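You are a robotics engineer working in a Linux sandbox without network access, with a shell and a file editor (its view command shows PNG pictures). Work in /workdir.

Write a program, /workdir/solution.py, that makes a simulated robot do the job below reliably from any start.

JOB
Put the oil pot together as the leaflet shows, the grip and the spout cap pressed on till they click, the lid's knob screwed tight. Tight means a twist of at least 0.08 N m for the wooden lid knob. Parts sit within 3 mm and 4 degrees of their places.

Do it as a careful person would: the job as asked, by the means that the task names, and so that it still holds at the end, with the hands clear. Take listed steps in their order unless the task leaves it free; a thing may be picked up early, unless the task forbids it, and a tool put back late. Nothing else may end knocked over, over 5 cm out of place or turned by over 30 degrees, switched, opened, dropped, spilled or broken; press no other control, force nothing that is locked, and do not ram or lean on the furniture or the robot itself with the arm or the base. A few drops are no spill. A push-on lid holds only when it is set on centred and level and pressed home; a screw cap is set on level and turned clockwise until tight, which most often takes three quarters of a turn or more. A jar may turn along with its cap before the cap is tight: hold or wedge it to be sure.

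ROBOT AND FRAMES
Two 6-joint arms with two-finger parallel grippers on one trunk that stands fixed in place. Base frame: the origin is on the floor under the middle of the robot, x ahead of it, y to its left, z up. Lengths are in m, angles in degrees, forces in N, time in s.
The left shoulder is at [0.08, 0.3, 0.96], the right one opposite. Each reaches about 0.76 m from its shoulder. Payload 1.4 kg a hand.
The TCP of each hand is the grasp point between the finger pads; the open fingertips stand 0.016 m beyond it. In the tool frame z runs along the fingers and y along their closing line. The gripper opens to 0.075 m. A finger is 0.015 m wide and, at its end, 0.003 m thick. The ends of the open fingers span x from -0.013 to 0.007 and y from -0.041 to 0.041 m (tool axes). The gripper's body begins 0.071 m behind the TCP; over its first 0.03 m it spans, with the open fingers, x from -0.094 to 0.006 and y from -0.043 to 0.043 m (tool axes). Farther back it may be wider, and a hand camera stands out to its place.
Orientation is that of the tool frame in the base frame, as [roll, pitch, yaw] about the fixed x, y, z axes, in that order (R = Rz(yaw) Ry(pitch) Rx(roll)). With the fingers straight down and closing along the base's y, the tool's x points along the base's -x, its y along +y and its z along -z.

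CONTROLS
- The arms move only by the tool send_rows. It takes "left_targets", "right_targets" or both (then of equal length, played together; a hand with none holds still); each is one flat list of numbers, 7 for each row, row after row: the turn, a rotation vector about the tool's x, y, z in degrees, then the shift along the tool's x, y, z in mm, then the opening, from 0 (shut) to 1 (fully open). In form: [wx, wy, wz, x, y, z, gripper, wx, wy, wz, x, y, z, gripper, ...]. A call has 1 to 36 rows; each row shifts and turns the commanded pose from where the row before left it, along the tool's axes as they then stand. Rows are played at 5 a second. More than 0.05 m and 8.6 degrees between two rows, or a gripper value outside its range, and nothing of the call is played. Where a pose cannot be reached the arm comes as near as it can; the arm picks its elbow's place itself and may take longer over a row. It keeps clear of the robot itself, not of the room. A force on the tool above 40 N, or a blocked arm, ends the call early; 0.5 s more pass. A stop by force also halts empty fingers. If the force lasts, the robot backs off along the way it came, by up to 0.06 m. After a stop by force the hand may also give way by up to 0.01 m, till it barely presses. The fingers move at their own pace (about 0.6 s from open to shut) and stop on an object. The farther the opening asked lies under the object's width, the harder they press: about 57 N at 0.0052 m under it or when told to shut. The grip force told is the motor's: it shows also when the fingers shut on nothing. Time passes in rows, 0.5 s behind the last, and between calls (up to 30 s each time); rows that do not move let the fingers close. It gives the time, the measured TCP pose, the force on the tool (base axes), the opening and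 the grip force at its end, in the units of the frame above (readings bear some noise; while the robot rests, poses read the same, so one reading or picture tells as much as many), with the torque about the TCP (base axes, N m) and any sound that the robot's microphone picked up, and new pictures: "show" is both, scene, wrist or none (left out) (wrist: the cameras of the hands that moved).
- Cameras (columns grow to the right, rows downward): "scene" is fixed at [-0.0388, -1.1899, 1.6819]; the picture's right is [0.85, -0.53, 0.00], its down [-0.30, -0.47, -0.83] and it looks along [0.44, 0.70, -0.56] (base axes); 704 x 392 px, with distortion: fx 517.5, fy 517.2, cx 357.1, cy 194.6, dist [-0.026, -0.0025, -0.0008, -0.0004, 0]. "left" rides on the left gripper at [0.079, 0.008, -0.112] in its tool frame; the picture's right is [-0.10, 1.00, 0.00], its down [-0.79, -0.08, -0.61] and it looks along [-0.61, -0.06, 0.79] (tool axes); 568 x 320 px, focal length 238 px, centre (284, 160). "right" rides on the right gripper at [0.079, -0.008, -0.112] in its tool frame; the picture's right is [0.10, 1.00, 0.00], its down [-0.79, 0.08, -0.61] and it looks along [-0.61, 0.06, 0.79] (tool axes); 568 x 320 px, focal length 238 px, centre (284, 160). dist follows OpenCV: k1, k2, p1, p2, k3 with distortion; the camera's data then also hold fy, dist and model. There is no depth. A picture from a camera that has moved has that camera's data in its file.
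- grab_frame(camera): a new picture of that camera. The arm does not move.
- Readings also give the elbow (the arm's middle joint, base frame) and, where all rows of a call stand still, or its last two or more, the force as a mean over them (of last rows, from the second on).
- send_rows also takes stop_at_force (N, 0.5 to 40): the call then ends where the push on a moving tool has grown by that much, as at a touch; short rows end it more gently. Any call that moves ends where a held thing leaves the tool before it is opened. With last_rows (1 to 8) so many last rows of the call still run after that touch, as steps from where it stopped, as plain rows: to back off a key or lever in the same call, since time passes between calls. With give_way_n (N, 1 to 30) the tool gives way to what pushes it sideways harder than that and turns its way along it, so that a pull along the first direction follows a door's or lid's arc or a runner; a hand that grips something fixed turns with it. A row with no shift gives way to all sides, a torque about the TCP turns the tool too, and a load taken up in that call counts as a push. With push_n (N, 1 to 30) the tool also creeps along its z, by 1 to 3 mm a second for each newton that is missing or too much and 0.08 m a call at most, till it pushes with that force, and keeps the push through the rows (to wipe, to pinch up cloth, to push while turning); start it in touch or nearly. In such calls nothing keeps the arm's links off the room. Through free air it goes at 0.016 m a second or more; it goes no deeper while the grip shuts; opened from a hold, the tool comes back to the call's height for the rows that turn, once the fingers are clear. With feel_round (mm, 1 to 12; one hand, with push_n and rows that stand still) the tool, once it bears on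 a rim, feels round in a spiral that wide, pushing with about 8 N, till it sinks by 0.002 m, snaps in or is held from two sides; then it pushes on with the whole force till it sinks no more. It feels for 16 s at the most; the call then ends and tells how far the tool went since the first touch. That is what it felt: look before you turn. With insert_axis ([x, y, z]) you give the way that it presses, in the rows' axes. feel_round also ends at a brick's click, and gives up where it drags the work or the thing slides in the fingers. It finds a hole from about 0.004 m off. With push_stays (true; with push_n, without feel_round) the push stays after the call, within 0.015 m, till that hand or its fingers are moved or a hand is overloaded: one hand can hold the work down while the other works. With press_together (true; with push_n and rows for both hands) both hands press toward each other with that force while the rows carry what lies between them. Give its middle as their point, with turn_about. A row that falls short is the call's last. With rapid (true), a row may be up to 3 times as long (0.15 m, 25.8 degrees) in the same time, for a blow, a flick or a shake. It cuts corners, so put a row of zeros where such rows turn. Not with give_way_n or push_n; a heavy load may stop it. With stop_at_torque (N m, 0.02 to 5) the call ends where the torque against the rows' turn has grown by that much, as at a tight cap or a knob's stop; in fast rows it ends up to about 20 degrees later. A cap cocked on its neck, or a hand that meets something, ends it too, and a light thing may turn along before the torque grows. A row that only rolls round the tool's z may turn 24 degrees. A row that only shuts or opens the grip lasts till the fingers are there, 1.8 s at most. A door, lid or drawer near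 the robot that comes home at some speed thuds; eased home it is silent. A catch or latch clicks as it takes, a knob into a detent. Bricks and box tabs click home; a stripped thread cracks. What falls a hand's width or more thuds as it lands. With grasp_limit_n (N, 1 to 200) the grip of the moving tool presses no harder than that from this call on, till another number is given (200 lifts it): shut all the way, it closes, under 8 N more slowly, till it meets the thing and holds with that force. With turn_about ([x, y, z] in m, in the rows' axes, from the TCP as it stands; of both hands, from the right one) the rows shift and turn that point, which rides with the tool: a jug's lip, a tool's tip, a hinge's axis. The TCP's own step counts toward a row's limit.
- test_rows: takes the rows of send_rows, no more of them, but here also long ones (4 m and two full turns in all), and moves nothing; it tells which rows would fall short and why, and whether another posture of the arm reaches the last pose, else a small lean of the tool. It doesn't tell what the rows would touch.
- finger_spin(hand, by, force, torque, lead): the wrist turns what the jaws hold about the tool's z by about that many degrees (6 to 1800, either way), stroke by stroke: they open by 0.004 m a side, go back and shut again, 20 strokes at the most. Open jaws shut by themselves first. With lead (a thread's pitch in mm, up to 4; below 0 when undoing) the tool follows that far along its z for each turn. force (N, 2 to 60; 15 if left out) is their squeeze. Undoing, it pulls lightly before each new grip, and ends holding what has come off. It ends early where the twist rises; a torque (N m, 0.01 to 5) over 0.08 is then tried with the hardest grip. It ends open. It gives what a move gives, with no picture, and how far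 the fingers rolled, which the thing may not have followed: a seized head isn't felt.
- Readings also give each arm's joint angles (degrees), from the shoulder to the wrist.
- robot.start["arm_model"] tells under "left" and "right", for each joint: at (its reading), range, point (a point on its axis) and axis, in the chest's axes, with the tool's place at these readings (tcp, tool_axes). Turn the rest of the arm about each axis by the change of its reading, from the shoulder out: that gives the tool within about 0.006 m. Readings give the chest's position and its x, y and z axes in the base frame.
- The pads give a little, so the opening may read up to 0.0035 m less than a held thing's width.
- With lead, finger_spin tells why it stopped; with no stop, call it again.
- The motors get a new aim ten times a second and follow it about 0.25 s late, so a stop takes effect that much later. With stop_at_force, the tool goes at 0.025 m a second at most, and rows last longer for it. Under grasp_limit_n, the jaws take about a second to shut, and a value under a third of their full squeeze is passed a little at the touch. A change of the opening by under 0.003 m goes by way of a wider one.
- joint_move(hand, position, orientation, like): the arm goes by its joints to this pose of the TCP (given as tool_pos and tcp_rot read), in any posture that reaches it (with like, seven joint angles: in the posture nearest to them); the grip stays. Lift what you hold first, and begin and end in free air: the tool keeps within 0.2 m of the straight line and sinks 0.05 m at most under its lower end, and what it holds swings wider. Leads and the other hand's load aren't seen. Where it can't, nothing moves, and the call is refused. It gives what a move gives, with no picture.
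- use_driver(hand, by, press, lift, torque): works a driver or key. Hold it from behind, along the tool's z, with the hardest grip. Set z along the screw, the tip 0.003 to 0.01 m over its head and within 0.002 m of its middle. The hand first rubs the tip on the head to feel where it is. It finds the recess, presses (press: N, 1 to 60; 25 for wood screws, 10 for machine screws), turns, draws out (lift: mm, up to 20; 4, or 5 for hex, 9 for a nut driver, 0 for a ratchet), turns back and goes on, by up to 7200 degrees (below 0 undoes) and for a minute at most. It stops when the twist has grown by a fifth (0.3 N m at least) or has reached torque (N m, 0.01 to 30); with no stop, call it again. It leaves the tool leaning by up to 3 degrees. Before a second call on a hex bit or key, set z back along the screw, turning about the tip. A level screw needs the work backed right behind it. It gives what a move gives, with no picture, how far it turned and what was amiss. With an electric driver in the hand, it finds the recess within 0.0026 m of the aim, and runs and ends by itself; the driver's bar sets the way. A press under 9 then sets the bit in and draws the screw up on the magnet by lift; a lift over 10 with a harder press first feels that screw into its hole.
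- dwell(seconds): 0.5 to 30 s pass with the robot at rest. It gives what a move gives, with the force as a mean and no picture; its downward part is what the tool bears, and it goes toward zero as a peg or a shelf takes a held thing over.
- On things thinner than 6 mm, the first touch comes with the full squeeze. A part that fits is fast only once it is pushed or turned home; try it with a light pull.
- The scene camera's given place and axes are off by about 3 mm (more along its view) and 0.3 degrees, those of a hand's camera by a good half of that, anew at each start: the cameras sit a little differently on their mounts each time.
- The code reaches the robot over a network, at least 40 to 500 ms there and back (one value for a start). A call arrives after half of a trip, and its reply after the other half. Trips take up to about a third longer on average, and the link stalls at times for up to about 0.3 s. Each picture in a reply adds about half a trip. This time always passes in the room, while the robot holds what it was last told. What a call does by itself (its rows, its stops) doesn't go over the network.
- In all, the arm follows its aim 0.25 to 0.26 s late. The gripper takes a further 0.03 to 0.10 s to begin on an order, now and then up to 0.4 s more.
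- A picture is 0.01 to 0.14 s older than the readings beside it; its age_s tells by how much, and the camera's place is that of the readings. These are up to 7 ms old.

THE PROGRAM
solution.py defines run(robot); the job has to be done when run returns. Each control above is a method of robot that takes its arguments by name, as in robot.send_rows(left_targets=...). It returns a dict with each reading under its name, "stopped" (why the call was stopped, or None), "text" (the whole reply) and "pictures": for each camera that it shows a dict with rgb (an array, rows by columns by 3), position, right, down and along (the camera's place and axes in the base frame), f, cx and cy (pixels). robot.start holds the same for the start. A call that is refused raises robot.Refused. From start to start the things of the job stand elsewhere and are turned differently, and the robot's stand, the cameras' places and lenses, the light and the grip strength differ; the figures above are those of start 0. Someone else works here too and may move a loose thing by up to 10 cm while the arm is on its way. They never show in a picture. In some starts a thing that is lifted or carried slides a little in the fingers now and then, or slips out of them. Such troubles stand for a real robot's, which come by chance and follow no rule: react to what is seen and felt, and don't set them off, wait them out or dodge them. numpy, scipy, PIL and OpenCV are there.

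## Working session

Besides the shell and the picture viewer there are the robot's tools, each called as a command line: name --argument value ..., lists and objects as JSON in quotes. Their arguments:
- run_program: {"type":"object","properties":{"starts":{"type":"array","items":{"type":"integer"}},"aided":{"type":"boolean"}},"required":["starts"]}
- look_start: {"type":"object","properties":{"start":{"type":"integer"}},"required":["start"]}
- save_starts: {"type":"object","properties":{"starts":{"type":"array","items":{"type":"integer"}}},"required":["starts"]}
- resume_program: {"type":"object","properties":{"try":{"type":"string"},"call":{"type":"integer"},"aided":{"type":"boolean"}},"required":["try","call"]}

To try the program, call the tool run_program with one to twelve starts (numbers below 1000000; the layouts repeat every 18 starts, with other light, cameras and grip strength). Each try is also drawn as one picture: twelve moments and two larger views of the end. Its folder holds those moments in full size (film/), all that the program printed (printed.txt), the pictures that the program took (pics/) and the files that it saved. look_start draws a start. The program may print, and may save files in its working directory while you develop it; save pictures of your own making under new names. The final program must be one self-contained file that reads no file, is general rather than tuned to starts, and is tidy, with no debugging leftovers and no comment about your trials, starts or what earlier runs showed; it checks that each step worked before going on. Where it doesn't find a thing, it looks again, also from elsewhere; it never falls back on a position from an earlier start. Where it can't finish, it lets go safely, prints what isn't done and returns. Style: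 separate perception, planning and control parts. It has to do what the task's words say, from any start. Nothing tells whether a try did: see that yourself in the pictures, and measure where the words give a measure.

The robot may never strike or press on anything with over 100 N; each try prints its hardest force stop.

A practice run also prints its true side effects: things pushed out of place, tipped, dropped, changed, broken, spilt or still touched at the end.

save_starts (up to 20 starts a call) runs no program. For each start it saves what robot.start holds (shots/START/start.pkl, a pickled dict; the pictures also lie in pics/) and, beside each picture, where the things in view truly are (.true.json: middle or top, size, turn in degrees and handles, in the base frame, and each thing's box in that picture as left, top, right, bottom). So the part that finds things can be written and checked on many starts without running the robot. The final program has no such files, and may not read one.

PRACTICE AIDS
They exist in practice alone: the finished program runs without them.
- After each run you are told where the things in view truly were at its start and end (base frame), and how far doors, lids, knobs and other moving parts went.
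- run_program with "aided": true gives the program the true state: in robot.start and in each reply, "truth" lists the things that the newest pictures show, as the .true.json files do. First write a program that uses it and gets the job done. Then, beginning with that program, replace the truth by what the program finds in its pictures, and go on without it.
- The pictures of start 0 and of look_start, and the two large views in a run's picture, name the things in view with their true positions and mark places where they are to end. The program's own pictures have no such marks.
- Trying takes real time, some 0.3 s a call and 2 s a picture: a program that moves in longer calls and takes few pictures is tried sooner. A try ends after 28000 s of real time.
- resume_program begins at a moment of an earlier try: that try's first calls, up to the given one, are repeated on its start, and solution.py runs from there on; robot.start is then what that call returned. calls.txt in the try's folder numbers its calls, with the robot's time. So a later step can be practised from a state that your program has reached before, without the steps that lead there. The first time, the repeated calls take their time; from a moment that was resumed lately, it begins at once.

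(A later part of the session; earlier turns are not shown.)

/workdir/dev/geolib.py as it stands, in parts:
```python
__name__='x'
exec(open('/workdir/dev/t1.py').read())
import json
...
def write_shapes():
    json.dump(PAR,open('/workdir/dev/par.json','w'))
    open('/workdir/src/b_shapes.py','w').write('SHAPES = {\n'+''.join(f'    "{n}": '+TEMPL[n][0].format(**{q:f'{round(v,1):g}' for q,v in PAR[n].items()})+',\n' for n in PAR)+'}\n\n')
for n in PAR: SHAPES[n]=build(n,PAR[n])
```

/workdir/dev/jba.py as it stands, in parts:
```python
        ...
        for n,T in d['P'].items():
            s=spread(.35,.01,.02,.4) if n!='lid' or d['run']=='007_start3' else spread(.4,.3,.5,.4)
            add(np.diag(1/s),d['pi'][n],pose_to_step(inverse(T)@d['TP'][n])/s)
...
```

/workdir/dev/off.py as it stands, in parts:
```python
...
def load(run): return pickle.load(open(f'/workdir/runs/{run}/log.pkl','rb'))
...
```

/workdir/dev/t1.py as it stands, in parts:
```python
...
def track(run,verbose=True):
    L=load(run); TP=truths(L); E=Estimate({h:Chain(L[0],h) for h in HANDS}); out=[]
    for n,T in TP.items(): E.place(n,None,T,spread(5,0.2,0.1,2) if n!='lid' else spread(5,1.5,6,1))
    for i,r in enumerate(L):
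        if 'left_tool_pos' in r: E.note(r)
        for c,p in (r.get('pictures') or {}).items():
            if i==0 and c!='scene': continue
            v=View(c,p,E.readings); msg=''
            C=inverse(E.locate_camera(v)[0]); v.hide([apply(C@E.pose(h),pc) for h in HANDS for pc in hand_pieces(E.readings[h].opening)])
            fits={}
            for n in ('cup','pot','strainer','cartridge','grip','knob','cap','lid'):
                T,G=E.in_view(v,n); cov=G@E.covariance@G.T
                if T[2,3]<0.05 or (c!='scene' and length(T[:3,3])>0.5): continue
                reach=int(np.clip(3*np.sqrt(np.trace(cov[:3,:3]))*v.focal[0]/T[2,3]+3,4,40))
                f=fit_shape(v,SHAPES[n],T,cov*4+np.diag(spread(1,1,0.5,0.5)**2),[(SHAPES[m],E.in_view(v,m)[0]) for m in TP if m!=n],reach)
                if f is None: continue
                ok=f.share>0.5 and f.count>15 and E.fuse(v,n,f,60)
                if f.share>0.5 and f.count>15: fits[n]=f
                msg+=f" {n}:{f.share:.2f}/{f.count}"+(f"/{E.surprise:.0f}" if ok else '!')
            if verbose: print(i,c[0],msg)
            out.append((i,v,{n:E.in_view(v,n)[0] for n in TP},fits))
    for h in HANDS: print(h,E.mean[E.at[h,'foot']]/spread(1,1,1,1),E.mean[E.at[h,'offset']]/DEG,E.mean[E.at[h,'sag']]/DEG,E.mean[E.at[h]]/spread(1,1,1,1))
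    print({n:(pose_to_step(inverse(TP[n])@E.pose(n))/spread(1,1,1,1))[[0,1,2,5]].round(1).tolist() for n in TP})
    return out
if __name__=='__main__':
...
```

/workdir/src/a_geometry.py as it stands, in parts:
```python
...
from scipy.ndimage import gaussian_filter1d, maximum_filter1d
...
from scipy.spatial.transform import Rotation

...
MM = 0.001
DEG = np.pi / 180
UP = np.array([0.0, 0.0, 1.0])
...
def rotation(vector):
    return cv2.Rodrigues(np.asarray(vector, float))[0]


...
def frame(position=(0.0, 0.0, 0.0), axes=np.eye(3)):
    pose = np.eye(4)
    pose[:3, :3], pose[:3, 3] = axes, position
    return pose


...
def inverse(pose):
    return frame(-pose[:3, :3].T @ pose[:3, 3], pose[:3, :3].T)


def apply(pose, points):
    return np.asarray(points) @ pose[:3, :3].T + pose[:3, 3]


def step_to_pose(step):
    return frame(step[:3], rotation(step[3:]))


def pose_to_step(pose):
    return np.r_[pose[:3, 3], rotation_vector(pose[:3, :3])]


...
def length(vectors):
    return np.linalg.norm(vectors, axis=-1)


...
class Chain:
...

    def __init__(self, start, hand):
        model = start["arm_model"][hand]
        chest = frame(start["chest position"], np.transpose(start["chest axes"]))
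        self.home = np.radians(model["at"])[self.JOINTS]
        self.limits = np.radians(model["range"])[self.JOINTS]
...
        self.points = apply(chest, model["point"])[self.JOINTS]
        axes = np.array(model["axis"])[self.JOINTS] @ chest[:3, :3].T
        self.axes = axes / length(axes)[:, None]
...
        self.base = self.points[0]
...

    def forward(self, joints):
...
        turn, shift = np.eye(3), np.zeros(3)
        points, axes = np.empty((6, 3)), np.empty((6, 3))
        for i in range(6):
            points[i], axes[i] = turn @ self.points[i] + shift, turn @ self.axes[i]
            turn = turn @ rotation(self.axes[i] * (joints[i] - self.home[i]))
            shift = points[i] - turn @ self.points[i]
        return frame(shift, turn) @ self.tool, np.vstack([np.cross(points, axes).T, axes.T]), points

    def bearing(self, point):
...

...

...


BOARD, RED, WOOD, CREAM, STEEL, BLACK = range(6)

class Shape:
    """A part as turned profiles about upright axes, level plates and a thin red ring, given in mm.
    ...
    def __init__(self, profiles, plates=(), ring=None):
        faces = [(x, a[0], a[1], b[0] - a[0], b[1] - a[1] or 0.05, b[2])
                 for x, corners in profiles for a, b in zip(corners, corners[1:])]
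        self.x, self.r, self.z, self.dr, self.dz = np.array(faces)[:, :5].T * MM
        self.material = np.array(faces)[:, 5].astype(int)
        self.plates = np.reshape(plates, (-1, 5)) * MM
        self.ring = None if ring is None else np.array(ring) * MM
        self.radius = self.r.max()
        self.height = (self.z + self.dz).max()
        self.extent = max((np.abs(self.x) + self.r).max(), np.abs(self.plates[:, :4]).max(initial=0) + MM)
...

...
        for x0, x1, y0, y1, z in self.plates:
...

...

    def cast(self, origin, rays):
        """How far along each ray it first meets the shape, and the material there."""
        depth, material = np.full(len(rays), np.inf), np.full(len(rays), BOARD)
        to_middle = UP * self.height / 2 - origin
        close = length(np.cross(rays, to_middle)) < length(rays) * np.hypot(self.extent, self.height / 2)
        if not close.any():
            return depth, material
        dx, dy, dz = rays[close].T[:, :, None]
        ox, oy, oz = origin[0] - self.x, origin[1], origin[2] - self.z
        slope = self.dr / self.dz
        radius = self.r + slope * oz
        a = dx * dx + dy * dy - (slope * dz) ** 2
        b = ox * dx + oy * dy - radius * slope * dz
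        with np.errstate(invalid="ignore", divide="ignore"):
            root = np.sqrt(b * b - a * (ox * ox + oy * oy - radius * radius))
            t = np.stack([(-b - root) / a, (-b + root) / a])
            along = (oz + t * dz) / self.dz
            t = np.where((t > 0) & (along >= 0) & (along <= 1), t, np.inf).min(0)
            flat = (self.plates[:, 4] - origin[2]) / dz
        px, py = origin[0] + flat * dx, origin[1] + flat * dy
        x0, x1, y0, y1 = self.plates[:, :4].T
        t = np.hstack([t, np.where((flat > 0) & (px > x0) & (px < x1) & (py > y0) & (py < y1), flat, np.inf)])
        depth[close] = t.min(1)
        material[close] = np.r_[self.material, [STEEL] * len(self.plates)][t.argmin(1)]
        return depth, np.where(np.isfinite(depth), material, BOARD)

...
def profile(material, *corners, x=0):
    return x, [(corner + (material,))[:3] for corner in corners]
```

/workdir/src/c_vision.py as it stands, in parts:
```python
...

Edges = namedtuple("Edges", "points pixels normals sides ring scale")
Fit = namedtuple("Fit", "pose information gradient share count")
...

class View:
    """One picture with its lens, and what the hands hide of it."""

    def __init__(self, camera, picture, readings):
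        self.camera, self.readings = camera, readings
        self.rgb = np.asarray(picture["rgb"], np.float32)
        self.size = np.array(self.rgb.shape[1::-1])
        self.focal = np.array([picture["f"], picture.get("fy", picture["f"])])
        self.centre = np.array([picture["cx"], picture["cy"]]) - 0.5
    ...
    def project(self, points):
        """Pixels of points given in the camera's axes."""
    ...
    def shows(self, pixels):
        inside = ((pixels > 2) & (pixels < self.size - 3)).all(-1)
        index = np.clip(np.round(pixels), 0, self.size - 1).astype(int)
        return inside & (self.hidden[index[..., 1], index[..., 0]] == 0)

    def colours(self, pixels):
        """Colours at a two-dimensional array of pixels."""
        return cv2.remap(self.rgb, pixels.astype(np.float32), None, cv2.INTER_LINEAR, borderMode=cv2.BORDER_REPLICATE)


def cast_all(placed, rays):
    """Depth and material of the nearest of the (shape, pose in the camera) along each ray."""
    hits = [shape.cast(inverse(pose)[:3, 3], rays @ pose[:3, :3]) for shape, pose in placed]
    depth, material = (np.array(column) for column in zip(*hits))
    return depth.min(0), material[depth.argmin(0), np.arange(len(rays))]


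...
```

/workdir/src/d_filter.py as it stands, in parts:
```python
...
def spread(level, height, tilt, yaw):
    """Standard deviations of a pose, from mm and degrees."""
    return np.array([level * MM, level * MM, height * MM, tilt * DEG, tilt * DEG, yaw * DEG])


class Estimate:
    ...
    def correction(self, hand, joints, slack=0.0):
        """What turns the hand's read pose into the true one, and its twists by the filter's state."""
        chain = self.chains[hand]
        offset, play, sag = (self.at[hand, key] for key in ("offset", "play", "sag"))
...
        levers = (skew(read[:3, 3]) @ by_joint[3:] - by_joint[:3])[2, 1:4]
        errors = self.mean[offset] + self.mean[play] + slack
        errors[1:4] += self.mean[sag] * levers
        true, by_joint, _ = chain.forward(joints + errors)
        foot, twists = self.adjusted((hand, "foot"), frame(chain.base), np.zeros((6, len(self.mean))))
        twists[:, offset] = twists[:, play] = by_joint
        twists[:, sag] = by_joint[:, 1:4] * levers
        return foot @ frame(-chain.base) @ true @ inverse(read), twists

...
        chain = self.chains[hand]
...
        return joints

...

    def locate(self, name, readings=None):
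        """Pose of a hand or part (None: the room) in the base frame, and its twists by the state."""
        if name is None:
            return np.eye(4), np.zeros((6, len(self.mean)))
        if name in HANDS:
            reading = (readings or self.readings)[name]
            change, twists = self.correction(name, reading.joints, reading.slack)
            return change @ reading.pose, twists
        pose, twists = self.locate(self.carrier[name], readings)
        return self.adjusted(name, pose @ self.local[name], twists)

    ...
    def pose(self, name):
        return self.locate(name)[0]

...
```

View /workdir/pics/a.png

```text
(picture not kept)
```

```bash
cd /workdir && export OMP_NUM_THREADS=1; cat > src/b_shapes.py <<'E'
SHAPES = {
    "pot": Shape([profile(CREAM, (0, 0), (55, 0), (57.9, 3), (57.9, 99), (56, 99), (56, 3), (0, 3)),
                  profile(STEEL, (0, 0), (4.6, 0), (4.6, 17), (12, 17), (12, 21.6), (4.8, 21.6), (4.8, 60.4),
                          (0, 60.4), x=97),
                  profile(CREAM, (0, 60), (7.6, 60), (7.6, 78.3), (11, 78.3), (11, 82.3), (7, 82.3), (7, 91.5),
                          (5.6, 93.3), (4.4, 93.3), (0, 93.3, BLACK), x=-84.2)],
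                 plates=[(57, 88, -8, 8, 19.3)], ring=(57, 98.9, 3)),
    "cup": Shape([profile(RED, (0, 0), (30.4, 0), (30.4, 32), (51.4, 32), (52.6, 33.7), (52.6, 57.6), (59.6, 57.6),
                          (59.6, 58.6), (51.4, 58.6), (51.4, 78), (50.6, 78), (50.6, 32.6), (30, 32.4), (30, 1),
                          (0, 1))]),
    "cartridge": Shape([profile(CREAM, (0, 0), (25, 0), (27.9, 2), (27.9, 9), (27.9, 34.3, BLACK), (27.9, 40.5),
                                (0, 40.5))]),
    "strainer": Shape([profile(STEEL, (0, 0), (29.5, 0), (48.4, 23), (55.5, 23), (55.5, 23.7), (47.6, 23.7),
                               (30.9, 2.2), (0, 2.2))], plates=[(-11.2, 11.2, -82, -54, 23.7)]),
    "grip": Shape([profile(WOOD, (0, 0), (13.9, 0), (13.9, 60.8), (9.1, 66), (0, 66))]),
    "knob": Shape([profile(WOOD, (0, 0), (10.6, 0), (10.6, 12), (16.9, 13), (16.9, 22), (13, 26), (0, 26))]),
    "cap": Shape([profile(RED, (0, 0), (10.9, 0), (10.9, 15.7), (9.1, 18), (0, 18))]),
    "lid": Shape([profile(CREAM, (0, 0), (43, 0), (43, 8.1), (55.4, 8.1), (11.7, 16.3), (11.7, 25.6, STEEL),
                          (2.8, 25.6, STEEL), (2.8, 35, STEEL), (0, 35, STEEL))], ring=(55.4, 8.1, 2)),
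}

E
python - <<'E'
s=open('src/a_geometry.py').read()
a=s.index('    def __init__(self, start, hand):'); b=s.index('    def forward(self, joints):')
s=s[:a]+'''    def __init__(self, start, hand):
        model = start["arm_model"][hand]
        chest = frame(start["chest position"], np.transpose(start["chest axes"]))
        self.home = np.radians(model["at"])[self.JOINTS]
        self.limits = np.radians(model["range"])[self.JOINTS]
        self.limits[2, 0] = 24 * DEG  # the elbow stays short of straight
        self.points = apply(chest, model["point"])[self.JOINTS]
        axes = np.array(model["axis"])[self.JOINTS] @ chest[:3, :3].T
        self.axes = axes / length(axes)[:, None]
        self.tool = step_to_pose(pose_to_step(chest @ frame(model["tcp"], np.transpose(model["tool_axes"]))))
        self.base = self.points[0]
        wrist = self.points[5] + self.axes[5] * (self.axes[5] @ (self.points[4] - self.points[5]))
        self.wrist = apply(inverse(self.tool), wrist)
        self.links = length(np.diff([*self.points[1:4], wrist], axis=0))
        self.zero = np.zeros(6)
        self.zero = self.home - self.solve(self.tool)

'''+s[b:]
a=s.index('    def solve(self, pose, seed=None):'); b=s.index('BOARD, RED, WOOD')
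s=s[:a]+'''    def solve(self, pose):
        """Joint angles that give this pose; out of reach, those of the arm stretched toward it."""
        upper, fore, last = self.links
        wrist, shoulder = apply(pose, self.wrist) - self.base, self.points[1] - self.base
        bearing = np.arctan2(wrist[1], wrist[0])
        out, side, up = rotation(-UP * bearing) @ pose[:3, :3]
        pitch = np.arctan2(-up[2], out[2])
        hinge = -np.sin(pitch) * out - np.cos(pitch) * up
        ahead = length(wrist[:2]) - length(shoulder[:2]) - last * np.cos(pitch)
        above = wrist[2] - shoulder[2] + last * np.sin(pitch)
        bend = np.arccos(np.clip((ahead ** 2 + above ** 2 - upper ** 2 - fore ** 2) / (2 * upper * fore), -1, 1))
        stoop = np.arctan2(ahead, above) - np.arctan2(fore * np.sin(bend), upper + fore * np.cos(bend))
        return self.zero + [bearing, stoop, bend, pitch - stoop - bend, -np.arcsin(np.clip(side[2], -1, 1)),
                            -np.arctan2(hinge[1], hinge[0])]

    def room(self, joints):
        """How far the joints are from their nearest limit."""
        return min((joints - self.limits[:, 0]).min(), (self.limits[:, 1] - joints).min())


'''+s[b:]
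s=s.replace('''        """The tool's pose, and each joint's twist in the base frame."""''','''        """The tool's pose, and each joint's twist and place in the base frame."""''')
s=s.replace("np.vstack([np.cross(points, axes).T, axes.T])\n","np.vstack([np.cross(points, axes).T, axes.T]), points\n")
s=s.replace('''    def cast(self, origin, rays):''','''        self.body = Shape(profiles[:1], ring=ring) if plates else self

    def distance(self, points):
        """How far the points are from the shape's skin."""
        out, up = np.hypot(points[:, :1] - self.x, points[:, 1:2]) - self.r, points[:, 2:] - self.z
        along = np.clip((out * self.dr + up * self.dz) / (self.dr ** 2 + self.dz ** 2), 0, 1)
        nearest = np.hypot(out - along * self.dr, up - along * self.dz).min(1)
        for x0, x1, y0, y1, z in self.plates:
            nearest = np.minimum(nearest, length(points - np.clip(points, [x0, y0, z], [x1, y1, z])))
        return nearest

    def skin(self, count=24):
        """Points on the shape's rims and corners."""
        angle = np.linspace(0, 2 * np.pi, count, endpoint=False)[:, None]
        rims = np.stack([self.x + self.r * np.cos(angle), self.r * np.sin(angle), self.z + 0 * angle], -1)
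        corners = [(x, y, plate[4]) for plate in self.plates for x in plate[:2] for y in plate[2:4]]
        return np.vstack([rims.reshape(-1, 3), np.reshape(corners, (-1, 3))])

    def cast(self, origin, rays):''').replace("+ MM)\n\n        self.body","+ MM)\n        self.body")
s=s.replace("from scipy.spatial.transform","from scipy.spatial import cKDTree\nfrom scipy.spatial.transform")
open('src/a_geometry.py','w').write(s)
s=open('src/d_filter.py').read()
s=s.replace("read, by_joint = chain.forward(joints)","read, by_joint, _ = chain.forward(joints)").replace("true, by_joint = chain.forward","true, by_joint, _ = chain.forward")
s=s.replace('''    def locate(self, name''','''    def joints_for(self, hand, pose):
        """About the joint angles that are read when the hand truly has this pose."""
        chain = self.chains[hand]
        foot = frame(chain.base) @ step_to_pose(self.mean[self.at[hand, "foot"]]) @ frame(-chain.base)
        joints = chain.solve(inverse(foot) @ pose) - self.mean[self.at[hand, "offset"]]
        reach = length((pose[:3, 3] - chain.base)[:2])
        joints[1:3] += self.mean[self.at[hand, "sag"]][:2] * [-reach, -0.7 * reach]
        return joints

    def aim_for(self, hand, pose):
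        """The pose that is read when the hand truly has this one."""
        return inverse(self.correction(hand, self.joints_for(hand, pose))[0]) @ pose

    def locate(self, name''')
open('src/d_filter.py','w').write(s)
s=open('src/c_vision.py').read()
a=s.index('# Convex pieces of a finger'); b=s.index('Edges = namedtuple')
s=s[:a]+s[b:]
a=s.index('def hand_pieces'); b=s.index('class View')
s=s[:a]+s[b:]
open('src/c_vision.py','w').write(s)
open('src/b_shapes.py','a').write('''# Cuts through a finger from its tip back, in tool axes (mm): z, the far edge's x and the thickness.
FINGER_CUTS = np.array([(16, -6, 2.5), (-10, -30, 6), (-30, -53, 13.5), (-50, -92, 21), (-70, -94, 21)]) * MM
FINGER_EDGE = 6.5 * MM
FINGERTIP = np.array([0, 0, FINGER_CUTS[0, 0]])
PALM = np.array(list(itertools.product((-94, 4), (-44, 44), (-62, -100)))) * MM
MOTOR = np.array(list(itertools.product((-74, -14), (-30, 30), (-100, -200)))) * MM
CAMERA = np.array([79, 0, -112]) * MM


def hand_pieces(opening):
    """The hand as convex pieces of eight corners, the fingertips first."""
    fingers = [np.array([((cut[1], FINGER_EDGE)[near], side * (opening / 2 + outer * cut[2]), cut[0])
                         for near in (0, 1) for outer in (0, 1) for cut in FINGER_CUTS[i:i + 2]])
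               for i in range(len(FINGER_CUTS) - 1) for side in (-1, 1)]
    return fingers + [PALM, MOTOR]


''')
E
cat > dev/t2.py <<'E'
__name__='x'
exec(open('/workdir/dev/t1.py').read().replace('return out','return out,E'))
for run in ('005_start4','007_start1'):
    out,E=track(run,False); e=[];f=[];g=[]
    for i,v,P,_ in out:
        if v.camera=='scene': continue
        h=v.camera; r=v.readings[h]; T=E.locate(h,v.readings)[0]
        e.append((E.chains[h].solve(r.pose)-r.joints)/DEG); f.append((E.joints_for(h,T)-r.joints)/DEG); g.append(pose_to_step(inverse(r.pose)@E.aim_for(h,T))/spread(1,1,1,1))
    print(np.abs(e).max(0),np.mean(f,0),np.abs(f).max(0),np.abs(g).max(0))
t=time.time()
for i in range(100): E.joints_for(h,T)
print(time.time()-t); t=time.time()
for i in range(100): E.aim_for(h,T)
print(time.time()-t)
E
python dev/t2.py
```

```text
left [ 4.11  2.29  0.25 -0.01 -0.89  0.02] [-0.1  -0.18  0.32  0.38 -0.63  0.47] [1.25 0.39 1.65] [ 0.08  0.11 -0.07  0.03 -0.17 -0.15]
right [-25.77  -2.43  -0.39  -0.21  -0.32  -0.01] [-0.01 -0.87  0.05 -6.15 -0.53  1.17] [1.51 0.13 0.81] [-1.72 -0.36 -1.34  0.06  0.09  0.12]
{'pot': [-0.8, -1.3, 0.2, 0.2], 'cup': [-1.1, 0.4, 0.1, -0.0], 'lid': [1.9, 0.5, -0.8, 0.1], 'strainer': [-1.3, 0.8, 0.1, 0.1], 'cartridge': [-1.4, 1.0, -0.3, 0.0], 'grip': [0.7, -1.0, -0.1, -0.0], 'knob': [-0.8, -1.5, -0.1, 0.0], 'cap': [-0.8, -0.9, 0.1, -0.0]}
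[ 65.65   0.1    0.16   0.18  79.88 100.59] [-0.12 -0.    0.01  0.03  8.93  9.57] [65.4   0.1   0.17  0.28 81.16 99.62] [10.83  3.61  4.02  0.82  1.64  0.79]
left [-2.16  2.18 -2.06 -0.07 -0.92  0.02] [-0.1  -0.55  0.64 -0.73 -0.71  2.62] [ 2.02 -0.33  1.44] [-0.64  0.07  1.37  0.17  0.07  0.06]
right [ 8.26 -0.43 -3.81 -0.17 -0.93  0.04] [ 0.12 -0.12 -0.07  1.98 -0.43 -2.74] [1.41 0.11 1.41] [-0.23 -0.55  3.02  0.29 -0.01  0.  ]
{'pot': [0.6, -0.1, -0.1, 0.4], 'cup': [-0.5, -0.2, 0.2, 0.0], 'lid': [0.8, -0.3, -0.7, -0.0], 'strainer': [0.5, 0.2, 0.0, 0.5], 'cartridge': [0.6, 1.1, -0.2, 0.0], 'grip': [0.2, 0.4, -0.0, -0.0], 'knob': [0.5, -1.0, 0.0, 0.0], 'cap': [0.3, -0.2, 0.1, -0.0]}
[118.85   0.14   0.21   0.17  31.14 135.93] [26.01 -0.02 -0.02  0.01  1.   38.69] [118.95   0.13   0.23   0.26  32.58 130.72] [24.92 26.33  6.14  2.87  2.19  2.11]
0.006113767623901367
0.030004262924194336
```

```bash
cd /workdir && export OMP_NUM_THREADS=1; python - <<'E'
s=open('src/a_geometry.py').read()
s=s.replace('''        self.zero = np.zeros(6)
        self.zero = self.home - self.solve(self.tool)
''','''        self.signs = np.sign(self.angles(self.forward(self.home + 0.05)[0]) - self.angles(self.tool))
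        self.zero = self.home - self.signs * self.angles(self.tool)
''')
s=s.replace('''toward it."""
        upper, fore''','''toward it."""
        return self.zero + self.signs * self.angles(pose)

    def angles(self, pose):
        upper, fore''')
s=s.replace('''self.zero + [bearing, stoop, bend, pitch - stoop - bend, -np.arcsin(np.clip(side[2], -1, 1)),
                            -np.arctan2(hinge[1], hinge[0])]''','''np.array([bearing, stoop, bend, pitch - stoop - bend, np.arcsin(np.clip(side[2], -1, 1)),
                         np.arctan2(hinge[1], hinge[0])])''')
open('src/a_geometry.py','w').write(s)
E
python dev/t2.py | grep '^\['
```

```text
[0.09 0.1  0.16 0.18 0.1  0.12] [ 0.02 -0.    0.01  0.03 -0.03 -0.  ] [0.16 0.1  0.17 0.28 0.17 0.1 ] [0.3  0.58 0.37 0.08 0.02 0.1 ]
[0.08 0.14 0.21 0.17 0.11 0.12] [ 0.01 -0.02 -0.02  0.01 -0.03 -0.03] [0.17 0.13 0.23 0.26 0.14 0.19] [0.24 0.72 0.16 0.07 0.01 0.1 ]
```

```bash
cd /workdir && export OMP_NUM_THREADS=1; cat > dev/t2.py <<'E'
__name__='x'
exec(open('/workdir/dev/t1.py').read().replace('return out','return out,E').replace("    for h in HANDS: print","    for h in (): print").replace("    print({n:","    ({n:"))
import collections
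for run in ('005_start4','007_start1','007_start3','007_start7','004_start2','004_start5'):
    out,E=track(run,False); S=collections.defaultdict(list)
    for i,v,P,f in out[::2]+[o for o in out if o[1].camera=='scene']:
        px=np.stack(np.meshgrid(np.arange(4,v.size[0]-4,4),np.arange(4,v.size[1]-4,4)),-1).reshape(-1,2)
        rays=np.c_[(px-v.centre)/v.focal,np.ones(len(px))]; px=v.project(rays); ok=v.shows(px); px,rays=px[ok],rays[ok]
        if not f: continue
        d,m=cast_all([(SHAPES[n],P[n]) for n in P],rays); c=v.colours(px[:,None])[:,0]
        for k in range(1,6): S[v.camera,k].append(c[m==k])
        S[v.camera,0].append(c[(m==0)&(hue(c)<-.25)])
    for cam in ('scene','left','right'):
        t=''
        for k in range(6):
            c=np.vstack(S[cam,k])
            if len(c)<5: t+=' | -'; continue
            q=lambda x:'%.2f..%.2f'%tuple(np.percentile(x,[15,85]))
            t+=' | '+'GRWCSB'[k]+' '+q(hue(c))+' '+q(np.log((c[:,1]+6)/(c[:,2]+6)))+' %d-%d'%tuple(np.percentile(c.mean(1),[15,85]))
        print(run[-2:],cam[0],t.replace('0.','.'))
E
python dev/t2.py
python - <<'E'
import pickle,numpy as np
for run,bx in (('007_start1',.466),('007_start7',.47)):
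    X=pickle.load(open(f'/workdir/runs/{run}/ba.pkl','rb'))[1]
    for lo,hi in ((-.6,-.2),(-.2,.2),(.2,.4),(.4,.8)):
        k=X[(X[:,1]>lo)&(X[:,1]<hi)&(X[:,0]>.585)&(X[:,0]<.9)]
        print(run,lo,[ (z,np.sort(k[(k[:,2]>z)&(k[:,2]<z+.04),0]-bx)[:3].round(2).tolist()) for z in (.8,.84,.88,.92,.96,1.0)])
E
```

```text
t4 s  | G -.31..-.26 .22...32 60-135 | R .72..1.45 .32...67 44-81 | W .37...53 .42...72 61-110 | C .04...11 .09...22 140-202 | S -.01...08 -.0...11 86-228 | B .03...09 .05...14 39-58
t4 l  | G -.33..-.29 .15...25 92-170 | R .66..1.36 .32...59 26-79 | W .3...44 .38...64 18-68 | C -.02...07 .03...24 112-229 | S -.08...00 -.0...15 88-213 | B -.0...37 .12...22 46-113
t4 r  | G -.3..-.26 .23...33 73-135 | R .84..1.66 .21...67 29-82 | W .31...51 .35...74 60-114 | C .05...16 .13...29 121-208 | S .01...09 -.0...10 94-181 | B .02...07 .03...11 45-101
t1 s  | G -.68..-.26 .33...80 65-107 | R .87..1.74 .22...67 15-70 | W .15...52 .31...77 22-91 | C .08...22 .17...44 77-173 | S .03...14 .05...19 44-206 | B -.06...07 .14...45 39-122
t1 l  | G -.34..-.29 .28...41 64-109 | R .92..1.62 .26...69 18-75 | W .34...52 .5...75 32-105 | C .02...14 .16...43 76-186 | S -.04...06 .02...16 81-227 | B -.1...04 .09...25 16-64
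t1 r  | G -.34..-.29 .34...43 55-92 | R 1.03..1.55 .41...74 29-68 | W .34...58 .4...84 36-90 | C .05...17 .15...39 79-179 | S -.04...08 .0...15 55-174 | B .02...07 .05...14 28-69
t3 s  | G -1.04..-.27 .23...95 50-132 | R .04...90 .23...55 38-117 | W .06...54 .27...73 35-115 | C -.01...03 .08...28 93-211 | S -.02...01 -.0...03 104-252 | B -.1...03 .02...25 24-47
t3 l  | G -.33..-.28 .25...35 77-139 | R .86..1.61 .25...69 20-74 | W .32...50 .4...76 45-102 | C .01...08 .1...30 110-218 | S -.14...03 .03...26 74-175 | B -.04...07 .05...20 16-34
t3 r  | G -.35..-.28 .22...32 91-149 | R .79..1.49 .37...67 37-81 | W .26...49 .32...68 39-125 | C .01...08 .07...27 124-208 | S -.01...03 .02...10 62-160 | B -.05...03 .0...13 24-52
t7 s  | G -.35..-.27 .22...42 64-150 | R .46..1.50 .13...52 22-84 | W .18...43 .47...72 57-117 | C .0...17 .06...42 81-237 | S .01...08 .08...18 83-167 | B -.17...03 .14...31 18-26
t7 l  | G -.34..-.28 .18...34 70-154 | R .79..1.63 .25...61 20-74 | W .3...53 .43...69 28-96 | C -.01...12 .08...36 88-201 | S -.02...05 .0...15 92-191 | B -.06...03 -.03...18 23-99
t7 r  | G -.33..-.27 .23...39 57-127 | R .67..1.60 .26...63 24-78 | W .33...50 .48...82 40-96 | C .04...13 .12...35 95-162 | S -.02...07 -.01...15 70-229 | B -.04...04 .11...26 14-29
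t2 s  | G -.36..-.30 .17...30 62-151 | R .65..1.56 .26...54 20-79 | W .19...39 .28...64 28-125 | C -.02...05 .03...22 114-234 | S -.04...01 -.02...10 87-178 | B -.18..-.03 .0...13 27-73
t2 l  | G -.3..-.26 .19...36 76-169 | R .89..1.74 .22...57 20-79 | W .24...52 .32...69 34-106 | C .0...13 .06...30 115-242 | S .0...07 .0...12 85-255 | B -.03...03 -.05...10 25-38
t2 r  | G -.35..-.29 .22...33 60-123 | R .78..1.62 .29...60 25-65 | W .37...50 .47...63 52-108 | C .03...14 .1...34 81-170 | S -.01...05 -.02...09 64-227 | B -.07...02 .04...15 15-46
t5 s  | G -.4..-.29 .11...30 48-140 | R .4..1.33 -.03...31 20-107 | W .22...44 .38...52 27-98 | C -.03...11 .01...31 73-210 | S -.04...03 -.01...10 58-114 | B -.09...08 -.05...14 16-61
t5 l  | G -.37..-.29 .11...30 74-219 | R .74..1.60 .21...50 26-112 | W .27...47 .34...55 44-155 | C -.0...09 .0...29 115-255 | S -.04...02 -.03...08 113-254 | B -.1...04 -.08...14 14-98
t5 r  | G -.41..-.32 .12...27 57-145 | R .75..1.63 .2...58 23-66 | W .24...52 .32...66 27-96 | C -.02...09 .05...29 80-165 | S -.07...01 -.08...05 53-225 | B -.04...04 .0...19 16-30
007_start1 -0.6 [(0.8, [0.13, 0.13, 0.13]), (0.84, []), (0.88, []), (0.92, []), (0.96, [0.39, 0.4]), (1.0, [])]
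007_start1 -0.2 [(0.8, [0.13, 0.17, 0.17]), (0.84, [0.19, 0.19, 0.2]), (0.88, [0.14, 0.22, 0.22]), (0.92, [0.12, 0.23, 0.24]), (0.96, [0.26, 0.26, 0.26]), (1.0, [0.29, 0.29, 0.29])]
007_start1 0.2 [(0.8, [0.26, 0.26]), (0.84, [0.28]), (0.88, []), (0.92, []), (0.96, []), (1.0, [])]
007_start1 0.4 [(0.8, []), (0.84, [0.16]), (0.88, [0.16, 0.21]), (0.92, []), (0.96, []), (1.0, [])]
007_start7 -0.6 [(0.8, [0.13, 0.16, 0.16]), (0.84, []), (0.88, []), (0.92, []), (0.96, [0.38]), (1.0, [])]
007_start7 -0.2 [(0.8, [0.15, 0.16, 0.16]), (0.84, [0.18, 0.18, 0.18]), (0.88, [0.19, 0.2, 0.2]), (0.92, [0.21, 0.22, 0.22]), (0.96, [0.25, 0.25, 0.25]), (1.0, [0.27, 0.27, 0.27])]
007_start7 0.2 [(0.8, [0.24, 0.24, 0.25]), (0.84, [0.19, 0.19, 0.19]), (0.88, [0.2, 0.2, 0.21]), (0.92, [0.23, 0.23, 0.24]), (0.96, [0.25, 0.25]), (1.0, [])]
007_start7 0.4 [(0.8, [0.16, 0.16]), (0.84, [0.15]), (0.88, [0.12, 0.21]), (0.92, [0.25]), (0.96, [0.24, 0.26]), (1.0, [])]
```

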